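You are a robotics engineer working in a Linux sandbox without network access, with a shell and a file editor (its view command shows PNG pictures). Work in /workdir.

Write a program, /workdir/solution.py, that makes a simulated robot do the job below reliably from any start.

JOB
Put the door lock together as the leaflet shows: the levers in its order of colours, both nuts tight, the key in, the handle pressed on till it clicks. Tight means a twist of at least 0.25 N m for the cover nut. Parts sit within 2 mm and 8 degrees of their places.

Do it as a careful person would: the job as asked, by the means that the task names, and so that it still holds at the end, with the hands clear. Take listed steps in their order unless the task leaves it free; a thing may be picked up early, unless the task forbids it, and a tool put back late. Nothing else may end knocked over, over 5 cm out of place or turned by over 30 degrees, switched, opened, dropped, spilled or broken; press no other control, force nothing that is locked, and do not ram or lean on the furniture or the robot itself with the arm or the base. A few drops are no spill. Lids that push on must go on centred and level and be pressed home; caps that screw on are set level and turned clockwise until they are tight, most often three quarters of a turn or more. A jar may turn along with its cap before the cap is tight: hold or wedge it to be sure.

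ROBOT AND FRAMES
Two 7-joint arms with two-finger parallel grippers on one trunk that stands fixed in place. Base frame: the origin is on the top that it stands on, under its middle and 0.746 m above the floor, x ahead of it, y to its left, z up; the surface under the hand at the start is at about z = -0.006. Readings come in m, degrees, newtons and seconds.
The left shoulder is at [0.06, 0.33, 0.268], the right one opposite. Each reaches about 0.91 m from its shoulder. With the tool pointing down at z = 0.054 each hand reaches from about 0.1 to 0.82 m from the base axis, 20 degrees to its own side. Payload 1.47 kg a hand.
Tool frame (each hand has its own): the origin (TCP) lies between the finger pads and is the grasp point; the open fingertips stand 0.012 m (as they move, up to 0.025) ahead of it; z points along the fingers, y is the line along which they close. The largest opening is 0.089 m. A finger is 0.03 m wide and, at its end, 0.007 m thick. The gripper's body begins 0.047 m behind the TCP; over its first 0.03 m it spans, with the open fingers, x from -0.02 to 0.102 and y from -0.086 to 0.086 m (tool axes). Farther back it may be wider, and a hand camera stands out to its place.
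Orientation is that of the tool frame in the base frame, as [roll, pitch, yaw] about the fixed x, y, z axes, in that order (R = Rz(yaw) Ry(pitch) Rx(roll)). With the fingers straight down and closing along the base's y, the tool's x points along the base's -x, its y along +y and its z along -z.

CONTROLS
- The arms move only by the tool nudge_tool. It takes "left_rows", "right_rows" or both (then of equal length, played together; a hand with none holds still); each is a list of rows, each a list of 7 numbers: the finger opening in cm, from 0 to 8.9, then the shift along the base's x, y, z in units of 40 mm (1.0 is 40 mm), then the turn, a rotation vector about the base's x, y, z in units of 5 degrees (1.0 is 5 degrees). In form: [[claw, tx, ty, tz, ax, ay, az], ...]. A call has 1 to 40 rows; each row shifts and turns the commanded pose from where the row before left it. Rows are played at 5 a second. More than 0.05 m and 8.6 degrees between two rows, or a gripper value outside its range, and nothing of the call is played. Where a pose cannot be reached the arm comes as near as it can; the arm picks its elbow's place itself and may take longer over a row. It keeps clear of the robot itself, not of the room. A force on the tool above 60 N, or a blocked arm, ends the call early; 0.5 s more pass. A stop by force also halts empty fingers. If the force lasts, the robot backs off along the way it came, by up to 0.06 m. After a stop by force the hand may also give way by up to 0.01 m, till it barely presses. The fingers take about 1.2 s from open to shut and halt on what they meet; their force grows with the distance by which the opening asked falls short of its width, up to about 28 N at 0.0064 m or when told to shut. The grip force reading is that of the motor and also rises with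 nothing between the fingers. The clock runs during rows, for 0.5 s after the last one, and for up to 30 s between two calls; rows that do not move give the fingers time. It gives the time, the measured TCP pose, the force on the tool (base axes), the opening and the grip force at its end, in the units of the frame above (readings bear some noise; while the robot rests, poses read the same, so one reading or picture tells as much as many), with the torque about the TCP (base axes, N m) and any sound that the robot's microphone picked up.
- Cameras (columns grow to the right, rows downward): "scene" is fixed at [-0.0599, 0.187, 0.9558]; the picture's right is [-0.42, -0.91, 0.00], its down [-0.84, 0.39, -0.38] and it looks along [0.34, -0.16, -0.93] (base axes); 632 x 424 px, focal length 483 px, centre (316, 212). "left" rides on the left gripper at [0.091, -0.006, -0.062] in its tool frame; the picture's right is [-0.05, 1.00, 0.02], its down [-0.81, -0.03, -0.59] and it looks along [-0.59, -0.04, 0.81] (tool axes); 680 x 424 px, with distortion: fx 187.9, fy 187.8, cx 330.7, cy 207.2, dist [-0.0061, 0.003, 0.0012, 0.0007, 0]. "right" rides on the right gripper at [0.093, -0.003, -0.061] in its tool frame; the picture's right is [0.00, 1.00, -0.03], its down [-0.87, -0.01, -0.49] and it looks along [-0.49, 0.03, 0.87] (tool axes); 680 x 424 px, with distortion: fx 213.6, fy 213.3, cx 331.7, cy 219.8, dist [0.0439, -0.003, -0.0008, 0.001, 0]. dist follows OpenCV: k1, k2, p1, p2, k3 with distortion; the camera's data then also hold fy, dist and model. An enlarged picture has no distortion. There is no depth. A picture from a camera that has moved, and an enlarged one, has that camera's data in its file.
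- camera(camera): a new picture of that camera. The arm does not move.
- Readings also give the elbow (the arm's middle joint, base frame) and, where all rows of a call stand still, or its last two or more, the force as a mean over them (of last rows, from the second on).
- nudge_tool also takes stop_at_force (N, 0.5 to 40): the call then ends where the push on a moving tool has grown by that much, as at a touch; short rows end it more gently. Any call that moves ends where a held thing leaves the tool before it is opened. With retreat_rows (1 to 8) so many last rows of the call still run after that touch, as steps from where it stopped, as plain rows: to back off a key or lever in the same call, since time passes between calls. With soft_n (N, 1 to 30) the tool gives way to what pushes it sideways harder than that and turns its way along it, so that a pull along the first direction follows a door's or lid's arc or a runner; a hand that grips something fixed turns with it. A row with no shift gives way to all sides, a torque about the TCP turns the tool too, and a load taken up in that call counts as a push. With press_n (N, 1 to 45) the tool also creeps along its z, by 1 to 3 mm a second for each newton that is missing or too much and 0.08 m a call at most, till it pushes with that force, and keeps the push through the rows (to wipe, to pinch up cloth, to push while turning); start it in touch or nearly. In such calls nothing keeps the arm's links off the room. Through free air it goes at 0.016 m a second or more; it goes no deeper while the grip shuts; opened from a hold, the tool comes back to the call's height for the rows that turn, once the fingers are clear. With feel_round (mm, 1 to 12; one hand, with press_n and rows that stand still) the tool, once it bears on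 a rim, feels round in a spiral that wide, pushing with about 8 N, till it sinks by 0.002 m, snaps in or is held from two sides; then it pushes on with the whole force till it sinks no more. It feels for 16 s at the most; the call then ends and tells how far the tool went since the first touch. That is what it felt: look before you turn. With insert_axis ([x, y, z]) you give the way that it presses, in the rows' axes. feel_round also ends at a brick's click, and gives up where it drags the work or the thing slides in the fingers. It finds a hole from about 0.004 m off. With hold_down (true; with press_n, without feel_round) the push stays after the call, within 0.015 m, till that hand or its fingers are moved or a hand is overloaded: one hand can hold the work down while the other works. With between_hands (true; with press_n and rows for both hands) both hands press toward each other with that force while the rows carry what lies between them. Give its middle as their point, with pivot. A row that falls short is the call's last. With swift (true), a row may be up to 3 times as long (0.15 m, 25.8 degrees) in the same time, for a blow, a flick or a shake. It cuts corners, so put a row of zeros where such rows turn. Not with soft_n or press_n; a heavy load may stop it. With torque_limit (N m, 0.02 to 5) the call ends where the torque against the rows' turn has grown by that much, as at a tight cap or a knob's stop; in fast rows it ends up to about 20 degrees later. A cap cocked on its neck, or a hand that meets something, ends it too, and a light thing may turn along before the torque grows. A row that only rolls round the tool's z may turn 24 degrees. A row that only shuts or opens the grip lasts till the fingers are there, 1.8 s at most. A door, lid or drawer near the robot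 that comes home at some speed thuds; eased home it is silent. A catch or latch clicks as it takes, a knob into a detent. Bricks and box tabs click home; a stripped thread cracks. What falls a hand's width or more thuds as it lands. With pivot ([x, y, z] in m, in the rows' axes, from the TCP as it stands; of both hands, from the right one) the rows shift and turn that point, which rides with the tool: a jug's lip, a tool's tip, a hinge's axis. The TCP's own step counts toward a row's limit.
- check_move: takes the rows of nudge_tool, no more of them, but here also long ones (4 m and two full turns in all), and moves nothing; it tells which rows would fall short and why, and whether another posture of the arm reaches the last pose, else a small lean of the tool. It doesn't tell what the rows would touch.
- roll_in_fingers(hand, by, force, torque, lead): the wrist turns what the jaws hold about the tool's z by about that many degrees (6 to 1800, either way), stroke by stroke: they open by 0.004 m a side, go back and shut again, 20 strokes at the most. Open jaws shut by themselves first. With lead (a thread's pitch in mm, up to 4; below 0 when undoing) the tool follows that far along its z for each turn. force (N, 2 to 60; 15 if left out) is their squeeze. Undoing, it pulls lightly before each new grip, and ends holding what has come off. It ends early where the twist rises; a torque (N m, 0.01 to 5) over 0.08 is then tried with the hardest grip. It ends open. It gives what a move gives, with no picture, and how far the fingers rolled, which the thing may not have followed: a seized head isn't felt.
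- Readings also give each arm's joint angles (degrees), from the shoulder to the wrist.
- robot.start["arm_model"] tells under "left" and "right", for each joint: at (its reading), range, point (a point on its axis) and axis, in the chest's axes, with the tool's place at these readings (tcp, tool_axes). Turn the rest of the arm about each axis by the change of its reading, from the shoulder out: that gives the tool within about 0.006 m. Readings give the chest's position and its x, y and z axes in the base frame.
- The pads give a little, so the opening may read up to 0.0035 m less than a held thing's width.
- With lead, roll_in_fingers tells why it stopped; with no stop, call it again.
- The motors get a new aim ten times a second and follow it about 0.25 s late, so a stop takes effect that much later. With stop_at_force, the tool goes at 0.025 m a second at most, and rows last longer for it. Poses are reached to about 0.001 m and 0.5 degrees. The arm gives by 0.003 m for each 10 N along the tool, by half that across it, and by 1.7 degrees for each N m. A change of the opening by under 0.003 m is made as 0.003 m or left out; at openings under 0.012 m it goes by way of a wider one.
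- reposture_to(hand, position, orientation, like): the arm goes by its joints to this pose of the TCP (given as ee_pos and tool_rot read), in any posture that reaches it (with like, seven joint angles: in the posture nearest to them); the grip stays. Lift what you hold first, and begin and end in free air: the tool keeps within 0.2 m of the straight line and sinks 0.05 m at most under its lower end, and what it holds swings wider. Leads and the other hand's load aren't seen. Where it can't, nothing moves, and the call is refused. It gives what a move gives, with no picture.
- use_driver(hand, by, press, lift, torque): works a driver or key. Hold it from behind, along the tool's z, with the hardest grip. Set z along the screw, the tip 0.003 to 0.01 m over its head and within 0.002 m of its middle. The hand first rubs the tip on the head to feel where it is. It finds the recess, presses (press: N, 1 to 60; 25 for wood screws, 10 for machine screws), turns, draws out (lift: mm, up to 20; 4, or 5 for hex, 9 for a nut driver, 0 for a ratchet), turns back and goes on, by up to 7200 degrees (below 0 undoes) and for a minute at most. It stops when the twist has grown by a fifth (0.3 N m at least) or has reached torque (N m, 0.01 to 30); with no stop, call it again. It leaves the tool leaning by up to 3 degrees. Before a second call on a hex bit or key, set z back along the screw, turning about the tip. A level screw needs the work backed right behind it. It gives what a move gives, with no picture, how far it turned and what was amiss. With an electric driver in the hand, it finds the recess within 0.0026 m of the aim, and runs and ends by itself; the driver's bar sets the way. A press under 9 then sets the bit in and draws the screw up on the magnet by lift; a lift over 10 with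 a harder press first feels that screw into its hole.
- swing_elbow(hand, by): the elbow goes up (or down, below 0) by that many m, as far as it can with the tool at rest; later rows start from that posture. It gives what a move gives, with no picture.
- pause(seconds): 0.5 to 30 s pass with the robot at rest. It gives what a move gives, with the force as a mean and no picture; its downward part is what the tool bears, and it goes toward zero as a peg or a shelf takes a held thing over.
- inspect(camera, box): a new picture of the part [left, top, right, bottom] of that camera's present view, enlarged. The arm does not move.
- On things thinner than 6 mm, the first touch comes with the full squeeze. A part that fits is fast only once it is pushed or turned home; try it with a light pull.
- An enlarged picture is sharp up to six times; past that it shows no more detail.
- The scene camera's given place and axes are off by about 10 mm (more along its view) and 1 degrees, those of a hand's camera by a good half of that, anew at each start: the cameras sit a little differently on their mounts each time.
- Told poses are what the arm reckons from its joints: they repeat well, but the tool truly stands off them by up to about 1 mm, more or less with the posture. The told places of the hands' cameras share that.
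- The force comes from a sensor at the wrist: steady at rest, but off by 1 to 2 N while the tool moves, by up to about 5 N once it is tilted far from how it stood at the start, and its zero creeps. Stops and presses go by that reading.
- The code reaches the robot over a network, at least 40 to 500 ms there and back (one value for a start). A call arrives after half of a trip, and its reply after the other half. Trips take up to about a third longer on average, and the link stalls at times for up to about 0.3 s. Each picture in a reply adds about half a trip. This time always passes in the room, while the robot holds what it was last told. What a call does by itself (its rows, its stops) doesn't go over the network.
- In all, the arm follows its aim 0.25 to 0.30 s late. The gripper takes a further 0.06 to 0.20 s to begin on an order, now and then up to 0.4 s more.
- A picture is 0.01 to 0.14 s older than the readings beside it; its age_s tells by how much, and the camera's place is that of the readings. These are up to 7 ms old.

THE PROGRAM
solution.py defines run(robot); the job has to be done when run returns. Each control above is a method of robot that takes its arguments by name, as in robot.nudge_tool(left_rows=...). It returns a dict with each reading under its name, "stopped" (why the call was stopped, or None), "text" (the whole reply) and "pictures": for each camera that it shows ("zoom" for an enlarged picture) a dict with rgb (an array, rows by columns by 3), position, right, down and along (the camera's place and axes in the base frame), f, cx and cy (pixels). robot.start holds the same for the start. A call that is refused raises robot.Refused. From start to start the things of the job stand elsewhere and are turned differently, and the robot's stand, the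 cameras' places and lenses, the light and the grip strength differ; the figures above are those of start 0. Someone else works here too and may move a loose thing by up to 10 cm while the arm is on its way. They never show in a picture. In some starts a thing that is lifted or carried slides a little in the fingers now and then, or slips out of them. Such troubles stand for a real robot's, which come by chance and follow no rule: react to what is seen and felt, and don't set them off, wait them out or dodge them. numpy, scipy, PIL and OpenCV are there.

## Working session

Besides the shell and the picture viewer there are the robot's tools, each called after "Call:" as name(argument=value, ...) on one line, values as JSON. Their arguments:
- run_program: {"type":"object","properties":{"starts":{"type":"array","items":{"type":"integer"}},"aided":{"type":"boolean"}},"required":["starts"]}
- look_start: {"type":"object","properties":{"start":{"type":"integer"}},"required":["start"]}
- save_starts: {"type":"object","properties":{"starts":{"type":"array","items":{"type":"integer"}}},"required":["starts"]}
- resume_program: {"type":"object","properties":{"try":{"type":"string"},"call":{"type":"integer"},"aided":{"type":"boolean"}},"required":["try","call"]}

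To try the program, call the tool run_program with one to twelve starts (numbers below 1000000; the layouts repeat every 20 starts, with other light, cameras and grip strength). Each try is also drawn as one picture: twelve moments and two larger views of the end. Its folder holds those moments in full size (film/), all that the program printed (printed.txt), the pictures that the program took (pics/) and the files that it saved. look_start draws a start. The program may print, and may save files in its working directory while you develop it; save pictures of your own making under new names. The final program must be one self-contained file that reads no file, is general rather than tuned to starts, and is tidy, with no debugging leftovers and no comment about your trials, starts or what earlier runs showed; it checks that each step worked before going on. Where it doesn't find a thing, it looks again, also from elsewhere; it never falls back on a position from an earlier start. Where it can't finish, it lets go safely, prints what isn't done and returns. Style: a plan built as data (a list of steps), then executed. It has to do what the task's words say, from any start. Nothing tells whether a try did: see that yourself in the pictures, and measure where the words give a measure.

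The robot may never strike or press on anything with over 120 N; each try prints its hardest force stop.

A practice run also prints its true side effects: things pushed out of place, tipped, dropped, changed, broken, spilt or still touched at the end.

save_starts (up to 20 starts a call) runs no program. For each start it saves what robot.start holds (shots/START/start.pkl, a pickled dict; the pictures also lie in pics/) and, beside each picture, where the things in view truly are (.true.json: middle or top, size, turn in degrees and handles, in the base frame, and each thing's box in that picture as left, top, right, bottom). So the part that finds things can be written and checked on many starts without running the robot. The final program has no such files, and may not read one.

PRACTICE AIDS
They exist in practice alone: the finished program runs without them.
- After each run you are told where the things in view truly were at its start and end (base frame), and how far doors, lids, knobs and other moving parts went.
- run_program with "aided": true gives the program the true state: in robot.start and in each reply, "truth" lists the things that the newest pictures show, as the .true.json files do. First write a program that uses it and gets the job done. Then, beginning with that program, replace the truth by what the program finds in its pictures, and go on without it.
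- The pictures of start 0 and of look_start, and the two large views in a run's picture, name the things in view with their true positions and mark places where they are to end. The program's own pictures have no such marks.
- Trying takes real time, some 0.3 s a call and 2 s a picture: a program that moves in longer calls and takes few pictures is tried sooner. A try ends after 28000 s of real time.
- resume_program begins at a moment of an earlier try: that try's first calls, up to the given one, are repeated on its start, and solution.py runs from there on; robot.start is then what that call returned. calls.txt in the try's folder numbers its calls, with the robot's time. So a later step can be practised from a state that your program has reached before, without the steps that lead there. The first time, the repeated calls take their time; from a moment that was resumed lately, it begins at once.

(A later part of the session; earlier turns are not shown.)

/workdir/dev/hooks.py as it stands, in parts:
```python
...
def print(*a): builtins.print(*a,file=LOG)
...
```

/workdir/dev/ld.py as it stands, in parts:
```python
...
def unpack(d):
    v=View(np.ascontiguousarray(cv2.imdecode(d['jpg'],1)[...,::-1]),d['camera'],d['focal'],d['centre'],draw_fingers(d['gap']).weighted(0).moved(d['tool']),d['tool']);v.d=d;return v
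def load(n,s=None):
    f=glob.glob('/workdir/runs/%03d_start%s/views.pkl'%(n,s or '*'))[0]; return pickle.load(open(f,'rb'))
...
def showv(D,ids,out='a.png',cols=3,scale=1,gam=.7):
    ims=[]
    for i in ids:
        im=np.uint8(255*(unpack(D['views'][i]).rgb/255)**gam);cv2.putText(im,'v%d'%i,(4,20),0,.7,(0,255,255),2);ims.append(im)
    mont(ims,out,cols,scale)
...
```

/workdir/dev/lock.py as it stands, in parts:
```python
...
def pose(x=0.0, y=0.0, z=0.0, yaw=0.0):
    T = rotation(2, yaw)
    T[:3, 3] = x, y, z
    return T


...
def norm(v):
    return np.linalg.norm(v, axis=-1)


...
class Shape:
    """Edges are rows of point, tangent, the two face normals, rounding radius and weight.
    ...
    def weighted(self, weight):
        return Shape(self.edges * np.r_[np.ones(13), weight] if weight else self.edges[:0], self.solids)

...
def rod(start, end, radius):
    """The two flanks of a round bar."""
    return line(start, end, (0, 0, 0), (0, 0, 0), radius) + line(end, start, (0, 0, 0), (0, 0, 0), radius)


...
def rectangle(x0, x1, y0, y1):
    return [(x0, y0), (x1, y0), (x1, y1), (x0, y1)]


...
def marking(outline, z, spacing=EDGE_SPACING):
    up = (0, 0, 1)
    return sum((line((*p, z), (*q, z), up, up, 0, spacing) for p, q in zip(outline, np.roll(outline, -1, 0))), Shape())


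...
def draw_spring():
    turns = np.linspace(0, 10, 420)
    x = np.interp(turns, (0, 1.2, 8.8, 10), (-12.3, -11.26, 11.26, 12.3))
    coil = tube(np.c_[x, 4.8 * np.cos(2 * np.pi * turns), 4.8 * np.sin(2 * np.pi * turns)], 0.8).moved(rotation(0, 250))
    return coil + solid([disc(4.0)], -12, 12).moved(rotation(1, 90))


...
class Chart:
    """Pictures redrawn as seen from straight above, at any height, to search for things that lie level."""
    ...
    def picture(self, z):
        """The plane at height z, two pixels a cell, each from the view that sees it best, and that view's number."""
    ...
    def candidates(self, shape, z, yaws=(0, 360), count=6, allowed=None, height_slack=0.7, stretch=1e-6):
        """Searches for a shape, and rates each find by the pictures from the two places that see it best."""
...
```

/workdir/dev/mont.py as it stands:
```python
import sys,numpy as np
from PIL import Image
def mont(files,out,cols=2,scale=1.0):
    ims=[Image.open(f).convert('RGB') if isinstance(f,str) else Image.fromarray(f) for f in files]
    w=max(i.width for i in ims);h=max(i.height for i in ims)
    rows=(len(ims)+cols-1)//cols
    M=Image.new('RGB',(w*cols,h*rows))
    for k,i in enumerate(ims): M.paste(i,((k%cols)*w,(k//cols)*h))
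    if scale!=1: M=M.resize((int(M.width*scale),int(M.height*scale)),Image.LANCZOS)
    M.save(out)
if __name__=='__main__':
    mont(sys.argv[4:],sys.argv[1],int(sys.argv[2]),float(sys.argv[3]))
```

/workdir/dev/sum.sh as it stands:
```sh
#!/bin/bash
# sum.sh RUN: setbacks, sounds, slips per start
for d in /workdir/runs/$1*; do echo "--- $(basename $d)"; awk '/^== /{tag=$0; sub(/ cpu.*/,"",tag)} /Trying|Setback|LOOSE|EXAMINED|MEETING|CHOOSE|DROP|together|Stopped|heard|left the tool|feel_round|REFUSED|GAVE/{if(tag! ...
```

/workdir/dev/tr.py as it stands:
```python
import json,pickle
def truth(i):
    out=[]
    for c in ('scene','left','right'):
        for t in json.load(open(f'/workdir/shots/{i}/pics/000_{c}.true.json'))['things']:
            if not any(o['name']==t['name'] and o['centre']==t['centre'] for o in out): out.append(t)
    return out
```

```bash
cd /workdir && dev/sum.sh 058 150; tail -qn1 runs/058*/printed.txt
```

```text
--- 058_start110
== set_in follower call 75
   #89 REFUSED the robot refused reposture_to: it found no way there; nothing moved
== set_in dead bolt call 152
   #163 t277 l nudge [450.1 -16.7  70.9] g1.5 F [-0.2  0.5  0. ]  stopped in row 6 (left hand): the held thing left the tool; the commanded pose is no
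PRINT Setback: the left hand did not get there: stopped in row 6 (left hand): the held thing left the tool; the commanded pose is now the measured one
   EXAMINED dead bolt at [447.  21.   3.] -> 0.75 [448.6  22.6   2.6] up [-0.  0.  1.] low -0.7 v70 16s
   LOOSE dead bolt [-173.    184.32   -4.73   -0.1     0.03   22.66]
   CHOOSE left [ 17.   0.   6.   0.   0. -90.] lean 0 w 34.2 cost 0  room 20.0 at [448.   2.  -7.   0.  -0. -92.] v71 1s
== set_in first lever call 207
PRINT Setback: the first lever is not where it should be.
   EXAMINED first lever at [217. 133.  10.] -> 0.87 [217.7 132.8   8.4] up [-0. -0.  1.] low 13.7 v87 3s
== set_in second lever call 250
   #267 t482 r repos [219.5 -45.1 128.8] g0.0 F [ 0.   0.  -0.2] [ 35. -21.  26. 154.  13.  46.  -8.] cl91  stopped (right hand): the held thing left 
PRINT Setback: the right arm was stopped: stopped (right hand): the held thing left the tool; the commanded pose is now the measured one.
   EXAMINED second lever at [190. -57.  -5.] -> 0.26 [189.6 -56.2  -3.9] up [-0. -0. -1.] low 1.5 v107 7s
   EXAMINED second lever at [263. -74.  19.] -> 0.35 [257.7 -71.    2.8] up [-0.  0. -1.] low 8.1 v110 9s
   EXAMINED second lever at [286.  12.   3.] -> 0.34 [287.3  11.   11.4] up [ 0. -0. -1.] low 16.7 v113 9s
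   EXAMINED/RUMMAGED second lever at [230. -27.] -> 0.52 [204.5  -2.8  13.3] up [ 0.02  1.   -0.08] low 7.1 v119 138s
   LOOSE second lever [-26.41 -33.53  10.59  94.34  -0.36   1.12]
   CHOOSE left [ 23.   4.   2. -72.  73.  67.] lean 0.0 w 61.5 cost 10 SPARE room 0.2 at [215.  18.  13.  58. -91. -83.] v120 8s
   #315 t641 l nudge [208.9  -7.3  44.5] g0.0 F [ 0.1  0.2 -0.1]  stopped in row 1 (left hand): the held thing left the tool; the commanded pose is no
PRINT Setback: the fingers missed the second lever.
   EXAMINED case at [241. -37.  13.] -> 0.66 [241.4 -36.3  13.4] up [ 0. -0.  1.] low -0.1 v128 8s
   EXAMINED second lever at [219. -57.  -6.] -> 0.00 [224.6 -43.4   1.3] up [-0.  0.  1.] low 6.6 v135 8s
   EXAMINED second lever at [191. -59.  -6.] -> 0.00 [224.4 -43.2   1.1] up [-0.  0.  1.] low 6.3 v138 7s
   EXAMINED second lever at [258. -79.  -5.] -> 0.33 [259.8 -72.7   3.6] up [-0. -0. -1.] low 8.9 v141 10s
   EXAMINED/RUMMAGED second lever at [210.  -8.] -> 0.63 [207.6  -2.3   8.3] up [-0.    1.   -0.01] low 2.3 v147 138s
   LOOSE second lever [-30.49 -31.51   5.9   90.83   0.24  -0.03]
   EXAMINED case at [241. -36.  13.] -> 0.64 [241.4 -36.3  13.5] up [ 0. -0.  1.] low -0.1 v155 7s
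   EXAMINED second lever at [257. -76.   3.] -> 0.34 [260.  -73.    3.1] up [-0.  0. -1.] low 8.4 v162 8s
   EXAMINED second lever at [191. -55.  27.] -> 0.00 [224.5 -43.2   0.8] up [0. 0. 1.] low 6.1 v165 6s
   EXAMINED second lever at [225. -39.  19.] -> 0.00 [224.5 -43.4   1.2] up [-0.  0.  1.] low 6.5 v168 7s
   EXAMINED/RUMMAGED second lever at [208.  -2.] -> 0.74 [214.    0.3   7.9] up [ 0.    1.   -0.01] low 1.9 v174 128s
   CHOOSE left [ 23.   4.  -9. -70.  70.  69.] lean 0.0 w 61.5 cost 15 SPARE room 3.0 at [225.  21.   8.  56. -87. -86.] v175 9s
   MEETING 23.6 15 [array([-0.18, -0.71, -0.68]), array([-0.18,  0.71, -0.68])] gap 64 1s
== set_in third lever call 465
PRINT Setback: the third lever is not where it should be.
   EXAMINED third lever at [264. 130.  10.] -> 0.87 [264.5 129.3   9.1] up [ 0. -0.  1.] low 14.5 v196 3s
== press_home handle call 1138
   #1148 t2122 l nudge [272.4   7.6 107.9] g0.0 F [0.7 0.6 6.9] {'stop_at_force': 15} heard: snap
PRINT The lock is together.
--- 058_start111
   EXAMINED spring at [ 369. -278.    5.] -> 0.26 [ 368.3 -278.6    7.3] up [ 0. -0.  1.] low 2.1 v44 9s
   EXAMINED spring at [ 367. -323.    5.] -> 0.25 [ 366.  -321.1    5.3] up [-0. -0.  1.] low 0.1 v47 9s
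   EXAMINED spring at [ 383. -317.   13.] -> 0.26 [ 386.6 -320.8    5.7] up [0. 0. 1.] low 0.5 v50 9s
   EXAMINED/RUMMAGED spring at [ 330. -295.] -> 0.29 [ 300.6 -313.3   42.3] up [ 0.95 -0.12 -0.27] low 29.3 v56 113s
   EXAMINED/RUMMAGED spring at [ 629. -546.] -> 0.13 [ 680.1 -569.1   14.1] up [ 0.95 -0.26  0.14] low 0.9 v66 106s
   EXAMINED spring at [ 588. -382.   37.] -> 0.13 [ 586.4 -380.9   26. ] up [-0.  0.  1.] low 20.8 v73 8s
   EXAMINED/RUMMAGED spring at [ 539. -422.] -> 0.19 [ 597.4 -373.6   10.9] up [ 0.31 -0.47  0.82] low 2.2 v79 113s
   EXAMINED/RUMMAGED spring at [ 394. -470.] -> 0.24 [ 480.1 -552.6   37.4] up [ 0.92  0.36 -0.13] low 24.6 v89 115s
   EXAMINED/RUMMAGED spring at [ 394. -622.] -> 0.45 [ 485.9 -564.5   28. ] up [0.05 0.59 0.81] low 22.2 v99 112s
   EXAMINED/RUMMAGED spring at [ 539. -670.] -> 0.18 [ 516.1 -596.4   21.4] up [-0.17  0.79  0.58] low 14.2 v109 104s
== set_in follower call 223
   #226 REFUSED the robot refused reposture_to: it found no way there; nothing moved
== set_in spring call 255
   LOOSE spring [-266.84  -20.31   13.36    0.25   -3.05    9.7 ]
   CHOOSE right [ 0.  0. -2.  0.  0. 90.] lean 0 w 26.8 cost 0  room 3.0 at [ 486. -564.   28.    3.   -2.  121.] v128 1s
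== set_in first nut call 494
   #520 t1288 l nudge [ 344.9 -270.4   69.8] g22.7 F [-0.6 -0.7  0.4] {'press_n': 5, 'insert_axis': [0, 0, -1], 'feel_round': 3} the left tool went si
== tighten first nut call 526
PRINT Setback: the first nut is not where it should be.
== set_in key call 897
   #918 REFUSED the robot refused reposture_to: it found no way there; nothing moved
== straighten key call 940
   CHOOSE right [ 0.  0. 51.  0.  0. 90.] lean 0 w 4.5 cost 0  room 16.0 at [ 311. -330.    3.   -4.   -0.  -69.] v287 1s
   CHOOSE right [ 0.  0. 51.  0.  0. 90.] lean 0 w 4.5 cost 0  room 16.6 at [ 311. -330.    3.    1.   -3.  -69.] v291 3s
== press_home handle call 1070
PRINT Setback: the right hand did not get there: out of reach.
   #1089 t2199 r nudge [ 328.4 -259.8  111.3] g0.0 F [4.2 2.9 5.5]  heard: snap
PRINT The lock is together.
--- 058_start113
== set_in first lever call 168
   #182 t321 r nudge [360.2 276.3  70.8] g0.0 F [ 0.4 -0.4 -0.2]  stopped in row 6 (right hand): the held thing left the tool; the commanded pose is n
PRINT Setback: the right hand did not get there: stopped in row 6 (right hand): the held thing left the tool; the commanded pose is now the measured o
   EXAMINED first lever at [361. 259.  10.] -> 0.66 [360.6 259.    9.5] up [ 0. -0.  1.] low 16.1 v77 9s
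   LOOSE first lever [-119.33   55.94    9.83    0.03   -0.24  176.49]
   CHOOSE right [42.  0.  0.  0.  0.  0.] lean 0 w 25.4 cost 0  room 11.0 at [363. 236.   8.   0.  -0.  97.] v78 2s
== set_in first nut call 357
   #384 t637 r nudge [363.8 124.2  85.2] g0.0 F [ 0.1 -0.1  0.2]  stopped in row 1 (right hand): the held thing left the tool; the commanded pose is n
PRINT Setback: the right hand did not get there: stopped in row 1 (right hand): the held thing left the tool; the commanded pose is now the measured o
   EXAMINED first nut at [377. 153.  34.] -> 0.59 [375.4 152.8  26.8] up [-0.  0. -1.] low 25.1 v147 11s
   LOOSE first nut [  8.22  30.3    9.56 179.6    8.28  -0.17]
   CHOOSE right [   0.   -0.    7. -180.   -0.   -0.] lean 0 w 13.6 cost 0 SPARE room 8.4 at [375. 153.  36. 156.  90.  -0.] v148 7s
   MEETING 18.2 0 [array([-0.02,  1.  , -0.  ]), array([-0.02, -1.  , -0.  ])] gap 140 6s
== straighten key call 905
   CHOOSE left [ 0.  0. 53.  0.  0. 90.] lean 0 w 4.7 cost 0  room 16.3 at [313.  78.  -6.   3.  -3. -80.] v228 0s
   CHOOSE left [ 0.  0. 53.  0.  0. 90.] lean 0 w 4.7 cost 0  room 16.3 at [313.  78.  -6.   3.  -3. -80.] v232 1s
== press_home handle call 1028
   #1039 t1722 l nudge [342.7 151.1 106.3] g0.0 F [-1.2  0.5 11.6] {'stop_at_force': 15} heard: snap
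PRINT The lock is together.
--- 058_start114
== set_in dead bolt call 135
   #160 t272 l nudge [ 294.8 -148.5   26.1] g33.6 F [-0.4  0.6 -1.1] {'press_n': 5, 'insert_axis': [0, 0, -1], 'feel_round': 3} the left tool went sin
== set_in first nut call 335
   #359 t572 l nudge [285.2 -50.9  60.3] g22.7 F [-2.9  1.6  3.7] {'press_n': 5, 'insert_axis': [0, 0, -1], 'feel_round': 3} the left tool went since 
== set_in second nut call 500
   #525 t841 l nudge [ 269.2 -145.2   63.8] g22.7 F [-0.8  0.3  0.3] {'press_n': 5, 'insert_axis': [0, 0, -1], 'feel_round': 3} the left tool went sin
== press_home handle call 793
PRINT Setback: the right hand did not get there: out of reach.
   #812 t1278 r nudge [262.  -40.9 101.4] g0.0 F [-1.5 -3.4  7.8]  heard: snap
PRINT The lock is together.
--- 058_start117
== set_in latch bolt call 44
   #68 t155 l nudge [299.  -60.4  36.1] g28.8 F [-0.3  0.   0.2] {'press_n': 5, 'insert_axis': [0, 0, -1], 'feel_round': 3} the left tool went since t
== set_in follower call 74
   #93 t209 r repos [297.  302.4 153.9] g0.0 F [ 3.2 -0.8  2.1] [ 67.  46.   4.  62.  -3.  72. -12.] cl78  heard: thud stopped (right hand): the held 
PRINT Setback: the right arm was stopped: stopped (right hand): the held thing left the tool; the commanded pose is now the measured one.
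   EXAMINED follower at [268. 319.   5.] -> 0.63 [269.1 319.3   4.5] up [ 0.98 -0.21 -0.  ] low -0.6 v50 12s
   LOOSE follower [-259.74  -60.96    5.92  -58.54  -71.97  -42.21]
   CHOOSE right [ -4.   9.   6. 121. -13. 121.] lean 0 w 33.0 cost 0 SPARE room 10.2 at [ 256.  322.    6. -114.   -6. -110.] v51 2s
   MEETING 39.0 -20 [array([-0.67,  0.73, -0.12]), array([-0.67, -0.73, -0.12])] gap 14 4s
== set_in first lever call 216
PRINT Setback: the first lever is not where it should be.
   EXAMINED first lever at [190. 257.  14.] -> 0.65 [189.2 257.5  12.5] up [-0.  0.  1.] low 13.4 v92 4s
== set_in third lever call 301
PRINT Setback: the third lever is not where it should be.
   EXAMINED third lever at [281. 257.  14.] -> 0.82 [280.9 256.5  12.1] up [-0.  0.  1.] low 12.9 v119 4s
== set_in fourth lever call 341
PRINT Setback: the fourth lever is not where it should be.
   EXAMINED fourth lever at [336. 249.  14.] -> 0.76 [335.2 248.6  12.4] up [-0. -0.  1.] low 13.3 v136 4s
   #374 t814 l nudge [336.6 264.9 123.1] g0.0 F [ 0.1  0.9 -0.2]  stopped in row 4 (left hand): the held thing left the tool; the commanded pose is no
PRINT Setback: the left hand did not get there: stopped in row 4 (left hand): the held thing left the tool; the commanded pose is now the measured one
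   EXAMINED fourth lever at [334. 245.  15.] -> 0.65 [333.3 244.4  12.1] up [-0. -0.  1.] low 13.0 v145 10s
   LOOSE fourth lever [-204.9    41.42    0.09   -0.14   -0.    179.93]
   CHOOSE left [39.  0.  0.  0.  0.  0.] lean 0 w 24.0 cost 0  room 20.0 at [331. 223.  11.  -0.   0.  84.] v146 1s
   #407 t899 l repos [341.3 161.  131.9] g0.0 F [-0.1  0.7  0.8] [-42. -20.  11. 153.   7.  46. -51.] cl127  heard: thud stopped (left hand): the held
PRINT Setback: the left arm was stopped: stopped (left hand): the held thing left the tool; the commanded pose is now the measured one.
   EXAMINED fourth lever at [328. 159.  -1.] -> 0.82 [327.7 158.6  -1.8] up [0. 0. 1.] low -0.9 v155 8s
   LOOSE fourth lever [-132.97   24.92  -13.8     0.09   -0.03  110.95]
   CHOOSE left [39.  0.  0.  0.  0.  0.] lean 0 w 24.0 cost 0  room 20.0 at [307. 153.  -3.   0.  -0.  15.] v156 0s
== set_in second nut call 705
   #707 REFUSED the robot refused reposture_to: it found no way there; nothing moved
== set_in key call 910
   #948 t1994 l nudge [241.6   5.8  77.3] g4.0 F [0.  3.1 5.8] {'press_n': 5, 'insert_axis': [0, 0, -1], 'feel_round': 3} the left tool went since the
== press_home handle call 1054
   #1068 t2218 l nudge [294.3  62.5 106.9] g0.0 F [-0.7  2.5 14.7] {'stop_at_force': 15} heard: snap
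PRINT The lock is together.
--- 058_start119
== set_in dead bolt call 141
   #167 t345 r nudge [271.9 -15.2  32.5] g33.6 F [-0.7  0.4 -2.8] {'press_n': 5, 'insert_axis': [0, 0, -1], 'feel_round': 3} the right tool went since
== set_in second lever call 208
   #227 t453 r nudge [269.1  21.5 142. ] g0.0 F [-0.4  0.3 -1.7]  stopped in row 1 (right hand): the held thing left the tool; the commanded pose is n
PRINT Setback: the right hand did not get there: stopped in row 1 (right hand): the held thing left the tool; the commanded pose is now the measured o
   EXAMINED second lever at [196.  84.  -0.] -> 0.79 [195.8  83.7  -0.8] up [ 0. -0. -1.] low -1.0 v93 7s
   LOOSE second lever [ -41.46  -50.8    -6.91 -162.66   77.08   -0.03]
   CHOOSE left [ 43.   0.   3. 180.   0.   0.] lean 0.0 w 24.8 cost 20 SPARE room 10.9 at [ 212.   99.    1.   67. -167.    0.] v94 20s
   MEETING inf 0s
PRINT Setback: the second lever has to be gripped anew.
   EXAMINED second lever at [325.   1.  24.] -> 0.24 [327.    1.9  23. ] up [ 0.  0. -1.] low 22.9 v104 10s
   EXAMINED second lever at [275.  41.  24.] -> 0.00 [267.8  39.6   6.3] up [ 0. -0.  1.] low 6.1 v107 7s
   EXAMINED second lever at [293. 109.  32.] -> 0.24 [295.6 112.4   7.4] up [-0. -0.  1.] low 7.3 v110 10s
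   EXAMINED/RUMMAGED second lever at [369.  23.] -> 0.41 [322.5  52.5  36.7] up [ 0.03 -0.99  0.15] low 25.7 v116 135s
   EXAMINED second lever at [286. 214.  16.] -> 0.00 [286.3 213.9  14.5] up [-0.  0.  1.] low 14.4 v123 7s
   EXAMINED second lever at [368.  24.   0.] -> 0.80 [368.9  23.3  -0.3] up [-0. -0. -1.] low -0.4 v126 8s
   LOOSE second lever [  24.94   96.34   -6.37 -179.65  -11.19    0.06]
   CHOOSE right [  23.   -0.    3. -127.  127.    0.] lean 0 w 60.5 cost 0 SPARE room 15.1 at [ 364.   45.    1. -140.  113.    0.] v127 2s
   MEETING 27.2 -20 [array([-0.17,  0.98,  0.02]), array([-0.17, -0.98,  0.02])] gap 126 5s
   #341 REFUSED the robot refused reposture_to: it found no way there; nothing moved
== straighten key call 870
   CHOOSE left [ 0.  0. 52.  0.  0. 90.] lean 0 w 4.6 cost 0  room 16.0 at [247.  34.   2.   3.  -4. -86.] v246 0s
   CHOOSE left [ 0.  0. 52.  0.  0. 90.] lean 0 w 4.6 cost 0  room 15.7 at [247.  34.   2.   2.  -3. -86.] v250 1s
== set_in rose call 931
PRINT Setback: the rose is not where it should be.
   EXAMINED rose at [437. 302.   3.] -> 0.81 [437.4 302.5   2.1] up [0. 0. 1.] low -0.5 v275 1s
== press_home handle call 1018
   #1032 t2075 l nudge [285.2  98.2 111.2] g0.0 F [-0.8  3.3 17.2] {'stop_at_force': 15} heard: snap
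PRINT The lock is together.
```

View /workdir/runs/058_start111/film.png

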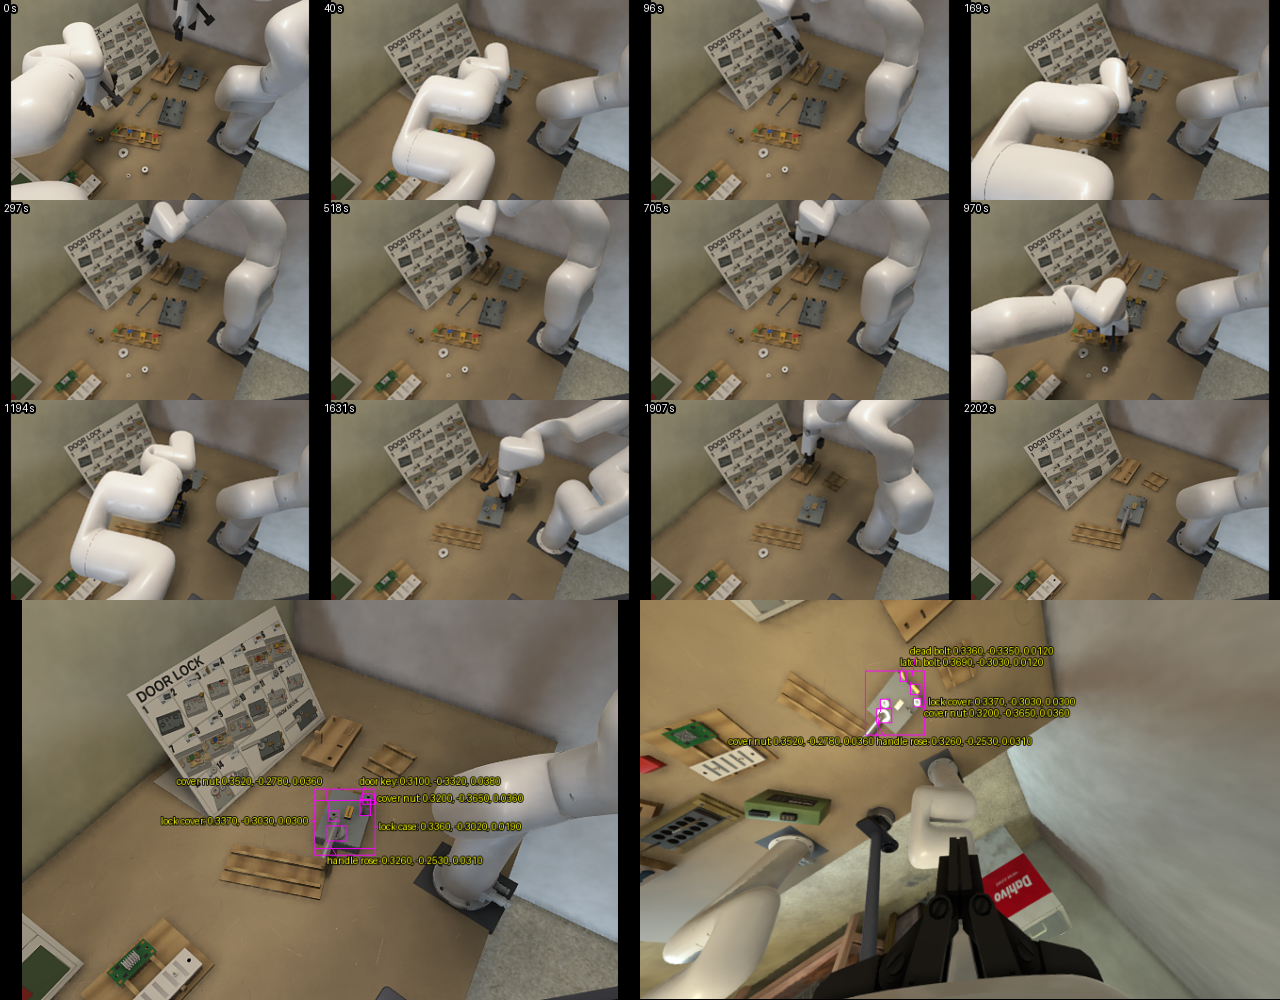

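```bash
cd /workdir; tail -22 runs/058_start111/log.txt | cut -c1-330; echo; tail -16 runs/058_start114/log.txt | cut -c1-330; grep -n "cand spring\|cand stand\|cand handle\|cand key\|cand spindle\|SEEK" runs/058_start111/log.txt | head -12 | cut -c1-200
```

```text
   #1071 t2172 r repos [ 327.3 -255.6  182.3] g22.7 F [ 0.7  1.2 -1.6] [ 13. -37.   2. 157.   2.  60.  84.] cl124  
   #1072 t2174 r nudge [ 327.3 -255.6  182.2] g39.6 F [ 0.7  1.4 -1.5]  
   #1073 t2175 r nudge [ 327.3 -255.9  152. ] g39.6 F [ 0.3  1.5 -1.2]  
      fit428 v334 case: 0.48 seen 684 [ 0.1   0.09 -0.23  0.01 -0.    0.01] 4.2s 
   #1075 t2181 r nudge [ 327.3 -255.9  152.2] g0.0 F [ 0.5  1.5 -1.4]  
   #1076 t2183 r nudge [ 326.8 -255.8  125.4] g0.0 F [ 0.9  1.5 -1.5] {'stop_at_force': 6} 
   #1077 t2187 r nudge [ 328.2 -255.3  112.7] g0.0 F [ 0.8  1.5 -1. ] {'stop_at_force': 3} stopped in row 18 (right hand) TOUCH
   #1078 t2188 r nudge [ 328.3 -254.5  112.4] g0.0 F [1.1 0.4 2. ] {'stop_at_force': 15} 
   #1079 t2189 r nudge [ 330.  -254.1  112.2] g0.0 F [0.3 0.4 6.1] {'stop_at_force': 15} 
   #1080 t2190 r nudge [ 331. -254.  112.] g0.0 F [-0.6  1.   9. ] {'stop_at_force': 15} 
   #1081 t2191 r nudge [ 331.6 -254.6  111.5] g0.0 F [-1.1  1.5 12.5] {'stop_at_force': 15} 
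   #1082 t2192 r nudge [ 332.4 -254.5  110.8] g0.0 F [-2.5  2.5 16.2] {'stop_at_force': 15} 
   #1083 t2193 r nudge [ 332.4 -254.5  110.6] g0.0 F [-1.5  2.8 18.1] {'stop_at_force': 15} 
   #1084 t2194 r nudge [ 332.9 -254.6  110.6] g0.0 F [-2.2  2.6 22.4] {'stop_at_force': 15} 
   #1085 t2195 r nudge [ 333.2 -254.8  110.6] g0.0 F [-3.2  3.1 26.5] {'stop_at_force': 15} 
   #1086 t2196 r nudge [ 333.8 -256.1  110.9] g0.0 F [-4.   4.8 30.6] {'stop_at_force': 15} 
   #1087 t2197 r nudge [ 333.6 -255.6  110.7] g0.0 F [-4.3  5.2 33.7] {'stop_at_force': 15} 
   #1088 t2198 r nudge [ 333.4 -256.7  110.6] g0.0 F [-5.2  5.6 38.3] {'stop_at_force': 15} 
PRINT Setback: the right hand did not get there: out of reach.
   #1089 t2199 r nudge [ 328.4 -259.8  111.3] g0.0 F [4.2 2.9 5.5]  heard: snap
   #1090 t2202 r repos [ 220.4 -331.7  577.9] g0.0 F [ 0.6  1.3 -1.3] [-38. -34.  19.  80.  -1. 135.   1.] cl124  
PRINT The lock is together.

   #800 t1268 r nudge [260.7 -30.6 104.1] g0.0 F [0.1 0.3 0.3] {'stop_at_force': 3} stopped in row 18 (right hand) TOUCH
   #801 t1268 r nudge [261.1 -30.2 103.9] g0.0 F [0.2 0.3 3.6] {'stop_at_force': 15} 
   #802 t1269 r nudge [261.5 -29.5 103.6] g0.0 F [ 0.1 -0.4  6.9] {'stop_at_force': 15} 
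   #803 t1270 r nudge [262.4 -29.6 103.6] g0.0 F [-0.3  0.3  8.8] {'stop_at_force': 15} 
   #804 t1271 r nudge [262.7 -29.5 103.4] g0.0 F [-0.9  0.5 12.1] {'stop_at_force': 15} 
   #805 t1272 r nudge [263.4 -29.9 102.3] g0.0 F [-1.3  1.1 14. ] {'stop_at_force': 15} 
   #806 t1273 r nudge [263.9 -29.8 102.1] g0.0 F [-2.2  0.9 17.6] {'stop_at_force': 15} 
   #807 t1274 r nudge [264.2 -29.7 102. ] g0.0 F [-2.6  0.9 21.1] {'stop_at_force': 15} 
   #808 t1275 r nudge [264.1 -30.3 101.9] g0.0 F [-2.5  2.7 24. ] {'stop_at_force': 15} 
   #809 t1275 r nudge [264.4 -30.2 101.8] g0.0 F [-3.4  2.1 28. ] {'stop_at_force': 15} 
   #810 t1276 r nudge [265.  -30.9 101.9] g0.0 F [-3.6  2.9 31.1] {'stop_at_force': 15} 
   #811 t1277 r nudge [265.2 -31.  101.9] g0.0 F [-4.7  3.4 34.5] {'stop_at_force': 15} 
PRINT Setback: the right hand did not get there: out of reach.
   #812 t1278 r nudge [262.  -40.9 101.4] g0.0 F [-1.5 -3.4  7.8]  heard: snap
   #813 t1282 r repos [ 219.8 -331.8  578.2] g0.0 F [0.4 0.6 0. ] [-38. -35.  19.  80.  -0. 135.   1.] cl128  
PRINT The lock is together.
25:   cand stand 0.63(505,-495,0 y-79 t0) 0.39(489,-499,0 y-79 t0) 0.39(503,-487,0 y-79 t0) 0.38(506,-504,0 y-79 t0) 0.36(516,-494,0 y100 t0) 6s
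39:   cand stand 0.55(505,-495,0 y-79 t0) 0.43(504,-490,1 y-79 t0) 0.42(506,-502,1 y-79 t0) 0.37(507,-506,1 y-79 t0) 0.32(516,-493,0 y100 t0) 2s
40:   cand handle 0.50(556,-565,20 y-72 t0) 0.44(554,-561,21 y-79 t0) 0.40(554,-559,21 y-72 t0) 0.37(553,-553,21 y-79 t0) 0.37(567,-536,21 y-79 t0) 2s
41:   cand spring 0.39(490,-567,26 y-52 t0) 0.38(482,-564,26 y-57 t0) 0.36(482,-559,26 y-56 t0) 0.35(487,-562,26 y-53 t0) 0.31(491,-575,26 y-59 t0) 1s
42:   SEEK spring 34
44:   cand spring 0.21(491,-580,26 y-75 t0) 0.17(509,-577,26 y-81 t0) 0.16(484,-577,26 y-125 t0) 0.16(480,-568,26 y-122 t0) 0.16(492,-566,26 y-124 t0) 1s
47:   cand spring 0.37(368,-278,5 y19 t0) 0.37(367,-280,21 y19 t0) 0.36(366,-279,29 y20 t0) 0.34(366,-279,13 y20 t0) 0.34(366,-323,5 y13 t0) 8s
51:   cand spring 0.25(370,-280,13 y15 t0) 0.25(372,-280,21 y14 t0) 0.23(367,-278,5 y22 t0) 0.23(374,-280,29 y10 t0) 0.21(377,-280,37 y9 t0) 1s
52:   cand spring 0.27(365,-279,5 y19 t0) 0.27(363,-276,21 y19 t0) 0.25(364,-277,13 y16 t0) 0.24(360,-271,37 y12 t0) 0.24(360,-272,29 y18 t0) 1s
53:   cand spring 0.29(367,-276,5 y24 t0) 0.28(367,-283,13 y14 t0) 0.27(363,-285,29 y23 t0) 0.27(361,-287,37 y21 t0) 0.26(366,-285,21 y10 t0) 1s
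71:   cand spring 0.24(377,-317,29 y22 t0) 0.23(367,-321,5 y20 t0) 0.23(375,-318,21 y21 t0) 0.21(373,-323,37 y19 t0) 0.21(374,-318,13 y24 t0) 1s
72:   cand spring 0.27(371,-321,5 y14 t0) 0.26(372,-313,21 y22 t0) 0.26(365,-321,13 y16 t0) 0.26(371,-317,37 y18 t0) 0.25(372,-315,29 y24 t0) 1s
```

```bash
cd /workdir/dev && export OMP_NUM_THREADS=1 && python3 - <<'E'
from ld import *
D=load(58,111)
showv(D,[30,31,32,33,97,98],scale=.8)
E
grep -n -B3 -A3 "first nut is not where" ../runs/058_start111/log.txt | cut -c1-220; sed -n '/SEEK spring/,+14p' ../runs/058_start111/log.txt | head -24 | cut -c1-200
```

```text
822-   #600 t1420 r nudge [ 394.9 -350.9   70.8] g0.0 F [ 0.3  0.9 -0.6]  
823-   #601 t1422 r nudge [ 404.7 -367.2  117.6] g0.0 F [-0.2  1.  -0.8]  
824-   #602 t1424 l nudge [ 346.7 -270.2  138.3] g32.4 F [-0.3 -0.6 -0.2]  
825:PRINT Setback: the first nut is not where it should be.
826-   #603 t1425 r nudge [ 404.9 -367.5  144.9] g0.0 F [ 0.   1.4 -0.7]  
827-   #604 t1434 r repos [ 219.4 -331.   578. ] g0.0 F [ 0.2  1.  -0.8] [-38. -35.  19.  80.  -0. 135.   1.] cl124  
828-   #605 t1435 l repos [ 347.6 -271.3  138.5] g32.4 F [-0.4 -0.6 -0.1] [-61.  45.  -6.  67.   4.  69.  91.] cl71  
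   SEEK spring 34
   #54 t104 r repos [ 529.5 -500.3  199. ] g88.9 F [-0.3 -0.5 -0.1] [-12.  11.   4. 110. -29.  68. 124.] cl112  
   cand spring 0.21(491,-580,26 y-75 t0) 0.17(509,-577,26 y-81 t0) 0.16(484,-577,26 y-125 t0) 0.16(480,-568,26 y-122 t0) 0.16(492,-566,26 y-124 t0) 1s
   #59 t110 r repos [ 220.4 -331.4  578.5] g88.9 F [ 0.  -0.2 -0.4] [-38. -34.  20.  80.  -0. 135.   2.] cl124  
   #60 t113 l repos [ 349.6 -256.9  208.6] g88.9 F [-0.2  0.  -0.5] [-45.  30. -14.  87. -24.  55.  79.] cl122  
   cand spring 0.37(368,-278,5 y19 t0) 0.37(367,-280,21 y19 t0) 0.36(366,-279,29 y20 t0) 0.34(366,-279,13 y20 t0) 0.34(366,-323,5 y13 t0) 8s
   #65 t124 l repos [ 431.4 -236.   142.9] g88.9 F [-0.3  0.3 -0.6] [-37.  33. -19.  96. -17.  31.  55.] cl124  
   #67 t126 l repos [ 355.7 -183.9  143.4] g88.9 F [ 0.  -0.3 -0.4] [-39.  24. -15. 106. -30.  46.  92.] cl124  
   #69 t128 l repos [ 355.8 -296.4  143.4] g88.9 F [ 0.   0.  -0.7] [-42.  42. -22.  80. -16.  49.  75.] cl124  
   cand spring 0.25(370,-280,13 y15 t0) 0.25(372,-280,21 y14 t0) 0.23(367,-278,5 y22 t0) 0.23(374,-280,29 y10 t0) 0.21(377,-280,37 y9 t0) 1s
   cand spring 0.27(365,-279,5 y19 t0) 0.27(363,-276,21 y19 t0) 0.25(364,-277,13 y16 t0) 0.24(360,-271,37 y12 t0) 0.24(360,-272,29 y18 t0) 1s
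   cand spring 0.29(367,-276,5 y24 t0) 0.28(367,-283,13 y14 t0) 0.27(363,-285,29 y23 t0) 0.27(361,-287,37 y21 t0) 0.26(366,-285,21 y10 t0) 1s
      fit8 v44 spring: 0.25 seen 1060 [ 0.1   0.63 -4.57 -0.    0.02  1.07] 0.3s CONFIRM
      fit9 v44 spring: 0.23 seen 1058 [ 0.97  0.97 -1.76  0.    0.01 -0.68] 0.3s CONFIRM
      fit10 v44 spring: 0.26 seen 1055 [ 0.6  -0.24  2.08 -0.   -0.09 -0.68] 0.3s CONFIRM
```

View /workdir/dev/a.png

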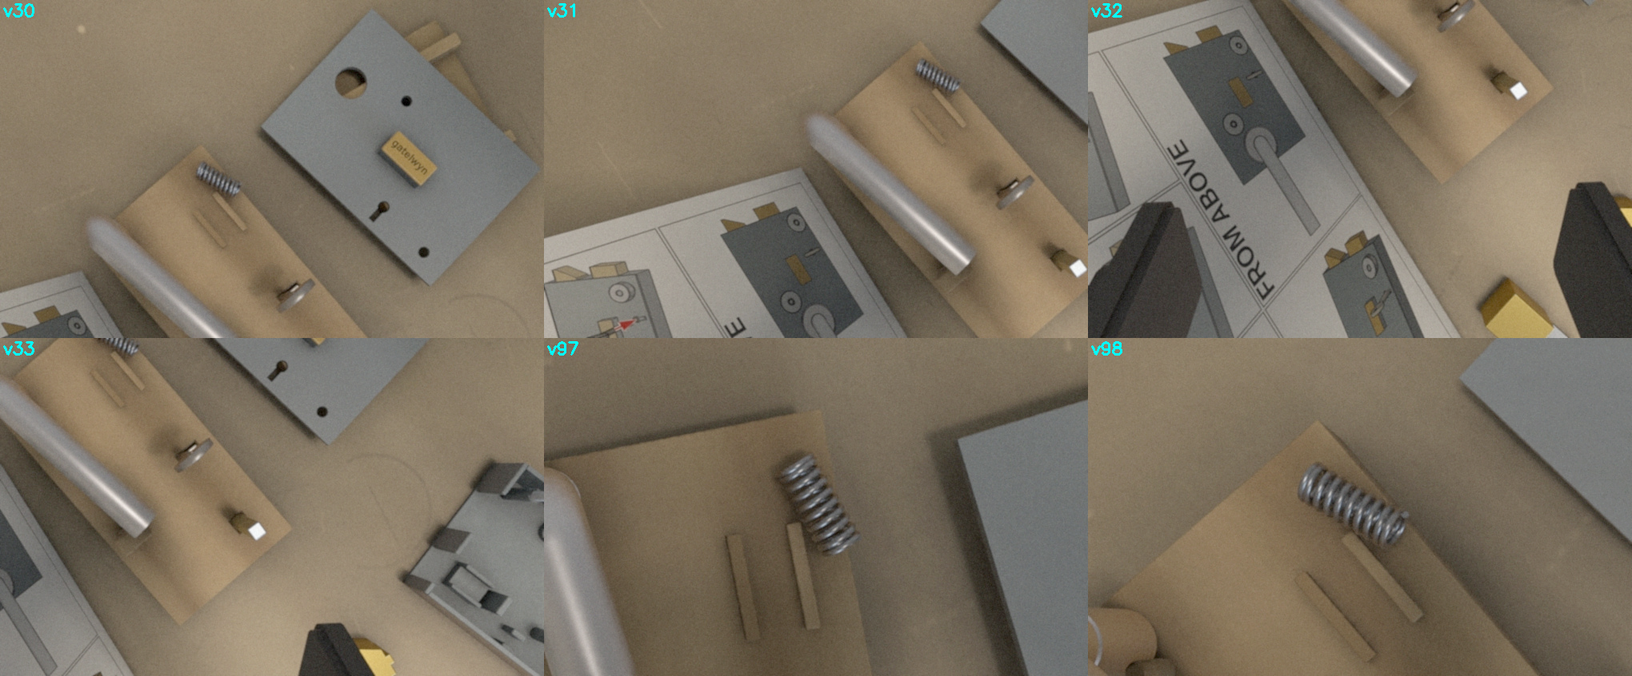

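```bash
cd /workdir/dev && export OMP_NUM_THREADS=1 && cat > t59a.py <<'E'
from ld import *
import lock as K
S=[]
D=load(57,134)
for n0,tr in ((92,(236.7,-64.9,-.6)),(114,(394,-82,-4)),(135,(394,-82,-4))):
    S.append((134,[D['views'][i] for i in range(n0,n0+4)],np.array(tr)))
C=[[D['views'][i] for i in range(n,n+3)] for n in (108,130,151)]
D=load(58,111)
for n0 in (30,34): S.append((111,[D['views'][i] for i in range(n0,n0+4)],np.array([485.9,-564.5,27])))
C.append([D['views'][i] for i in range(97,100)])
for st,tr in ((110,(333,-366,20)),(113,(427,-252,19)),(114,(396,-336,17)),(117,(413,-242,22)),(119,(390,-305,25))):
    D=load(58,st);n=[i for i,v in enumerate(D['views']) if v['tag']==''][-4:];S.append((st,[D['views'][i] for i in n],np.array(tr,float)))
pickle.dump((S,C),open('springs.pkl','wb'))
E
python3 t59a.py; cat > t59.py <<'E'
from ld import *
S,C=pickle.load(open('springs.pkl','rb'))
ims=[]
for st,vs,tr in S:
    V=[unpack(d) for d in vs];ch=Chart(V,tr-25,tr+25,.25);t=ch.picture(tr[2])[0];t=(t-t.min())/np.ptp(t);ims.append(cv2.resize(np.uint8(255*t),(320,320)))
mont(ims,'a.png',5,1)
E
python3 t59.py; sed -n 1,58p ../src/40_vision.py
```

```text
# ---------------------------------------------------------------- measuring in pictures

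@dataclass
class View:
    """An undistorted picture, its camera, the shapes that may hide things in it, and the pose of its hand."""
    rgb: np.ndarray
    camera: np.ndarray
    focal: float
    centre: np.ndarray
    screens: Shape
    tool: np.ndarray

    def __post_init__(self):
        self.tone = cv2.GaussianBlur(np.log(self.rgb.astype(np.float32) + 40), (0, 0), 0.7)
        self.station = tuple(np.rint(self.camera[:3, 3] / 10))

    def project(self, points):
        c = apply(inv(self.camera), points)
        return c[..., :2] / np.maximum(c[..., 2:], 1.0) * self.focal + self.centre

    def contains(self, uv, border=3):
        return np.all((uv > border) & (uv < np.array(self.rgb.shape[1::-1]) - 1 - border), axis=-1)

    def merit(self, points):
        """How well each point shows: best from straight above, zero where hidden."""
        uv, eye = self.project(points), self.camera[:3, 3]
        merit = unit(eye - points)[:, 2] * self.contains(uv, 8)
        merit[merit > 0] *= ~self.screens.hides(points[merit > 0], eye)
        return merit

    def colours(self, points):
        """The colours of those points that show."""
        uv = self.project(points)
        uv = np.rint(uv[self.contains(uv) & ~self.screens.hides(points, self.camera[:3, 3])]).astype(int)
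        return self.rgb[uv[:, 1], uv[:, 0]].astype(float)


@dataclass
class Probes:
    """Lines across a shape's edges, with the offsets and strengths of the picture's edges along each."""
    points: np.ndarray
    normals: np.ndarray
    weights: np.ndarray
    pixel: np.ndarray
    offsets: np.ndarray
    strengths: np.ndarray

    def nearest(self, shift, spread):
        """The most likely offset for each probe when it has moved by `shift`, and the belief in it."""
        belief = self.strengths * np.exp(-0.5 * ((self.offsets - shift[:, None]) / spread[:, None]) ** 2)
        best = np.arange(len(belief)), belief.argmax(1)
        return self.offsets[best], belief[best]


def probe(shape, T, view, reach, limit=900):
    """Finds the picture's edges within `reach` of those of the shape at pose T."""
    eye = apply(inv(T), view.camera[:3, 3])
    edges = shape.edges[view.contains(view.project(apply(T, shape.edges[:, :3])), -60)]
```

View /workdir/dev/a.png

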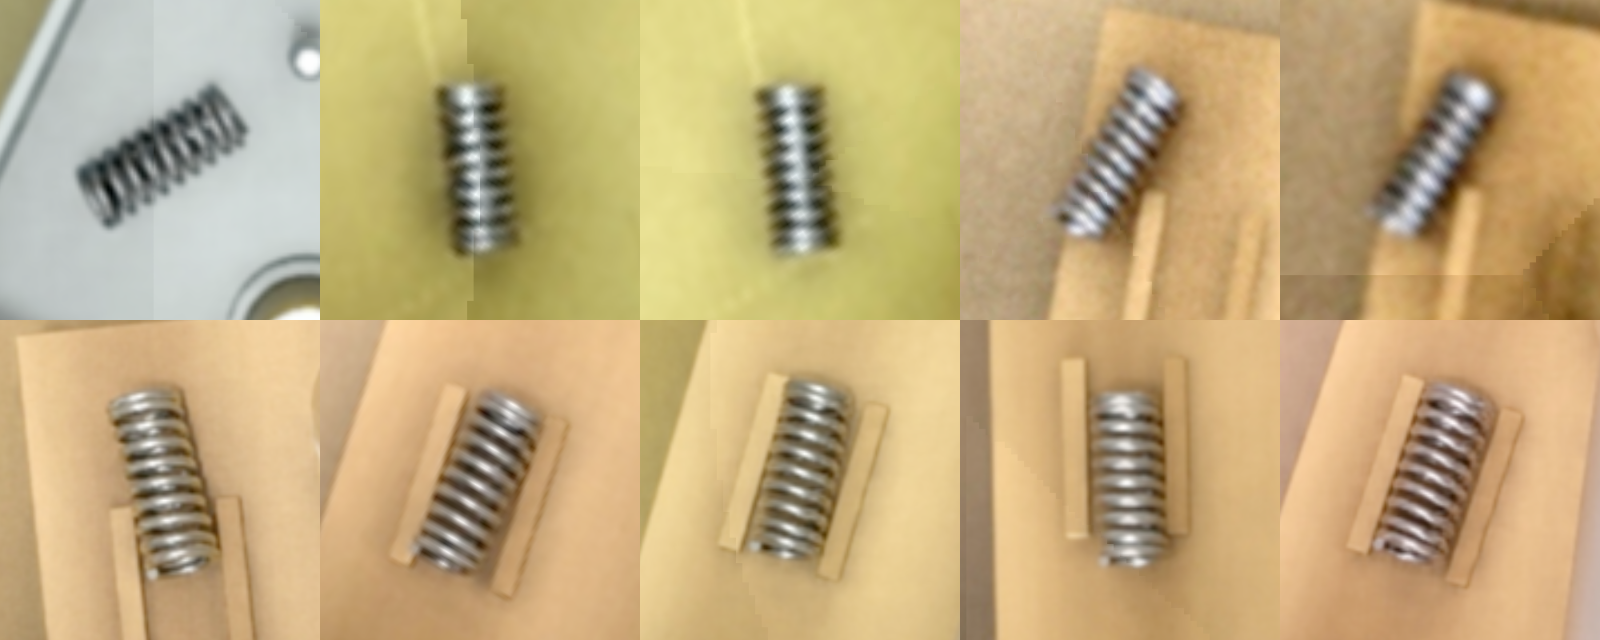

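```bash
cd /workdir/dev && export OMP_NUM_THREADS=1 && cat > t59.py <<'E'
from ld import *
S,C=pickle.load(open('springs.pkl','rb'))
sp=draw_spring()
def bar(r,l=13.1): return rod((-l,0,0),(l,0,0),r)+sum((rod((s*(l-.8),-4.5,0),(s*(l-.8),4.5,0),.8) for s in(-1,1)),Shape()).weighted(.5)
def mk(r,l=13.1): return marking(rectangle(-l,l,-r,r),0)
T={'coil':sp,'mark5.3':mk(5.3),'mark5':mk(5),'coil.15+rod':Shape(sp.weighted(.15).edges,sp.solids)+rod((-13,0,0),(13,0,0),5.3),'coil.15+mark':sp.weighted(.15)+mk(5.3),'coil.3+mark':sp.weighted(.3)+mk(5.3)}
for n,sh in T.items():
    o=[]
    for st,vs,tr in S:
        V=[unpack(d) for d in vs];ch=Chart(V,tr-150,tr+150,1.)
        R=ch.candidates(sh,tr[2],(0,180),8);g=[f.score for f in R if norm(f.pose[:2,3]-tr[:2])<6];b=[f.score for f in R if norm(f.pose[:2,3]-tr[:2])>15]
        o.append('%.2f/%.2f'%(max(g,default=0),max(b,default=0)))
    print(n.ljust(13),*o,flush=True)
E
python3 t59.py
```

```text
coil          0.00/0.36 0.00/0.35 0.00/0.33 0.00/0.31 0.00/0.28 0.00/0.32 0.65/0.31 0.54/0.31 0.00/0.36 0.60/0.32
mark5.3       0.71/0.73 0.00/0.74 0.67/0.73 0.00/0.59 0.00/0.68 0.00/0.64 0.00/0.74 0.00/0.56 0.00/0.62 0.00/0.68
mark5         0.72/0.78 0.00/0.77 0.00/0.74 0.00/0.71 0.00/0.75 0.00/0.70 0.00/0.68 0.00/0.64 0.00/0.69 0.00/0.69
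coil.15+rod   0.58/0.40 0.00/0.48 0.00/0.46 0.36/0.37 0.00/0.42 0.51/0.36 0.52/0.35 0.49/0.37 0.50/0.36 0.58/0.35
coil.15+mark  0.52/0.40 0.00/0.43 0.00/0.47 0.36/0.41 0.00/0.40 0.49/0.41 0.51/0.38 0.51/0.38 0.41/0.41 0.58/0.39
coil.3+mark   0.50/0.37 0.00/0.33 0.00/0.32 0.00/0.30 0.00/0.27 0.51/0.24 0.51/0.30 0.53/0.33 0.43/0.27 0.59/0.29
```

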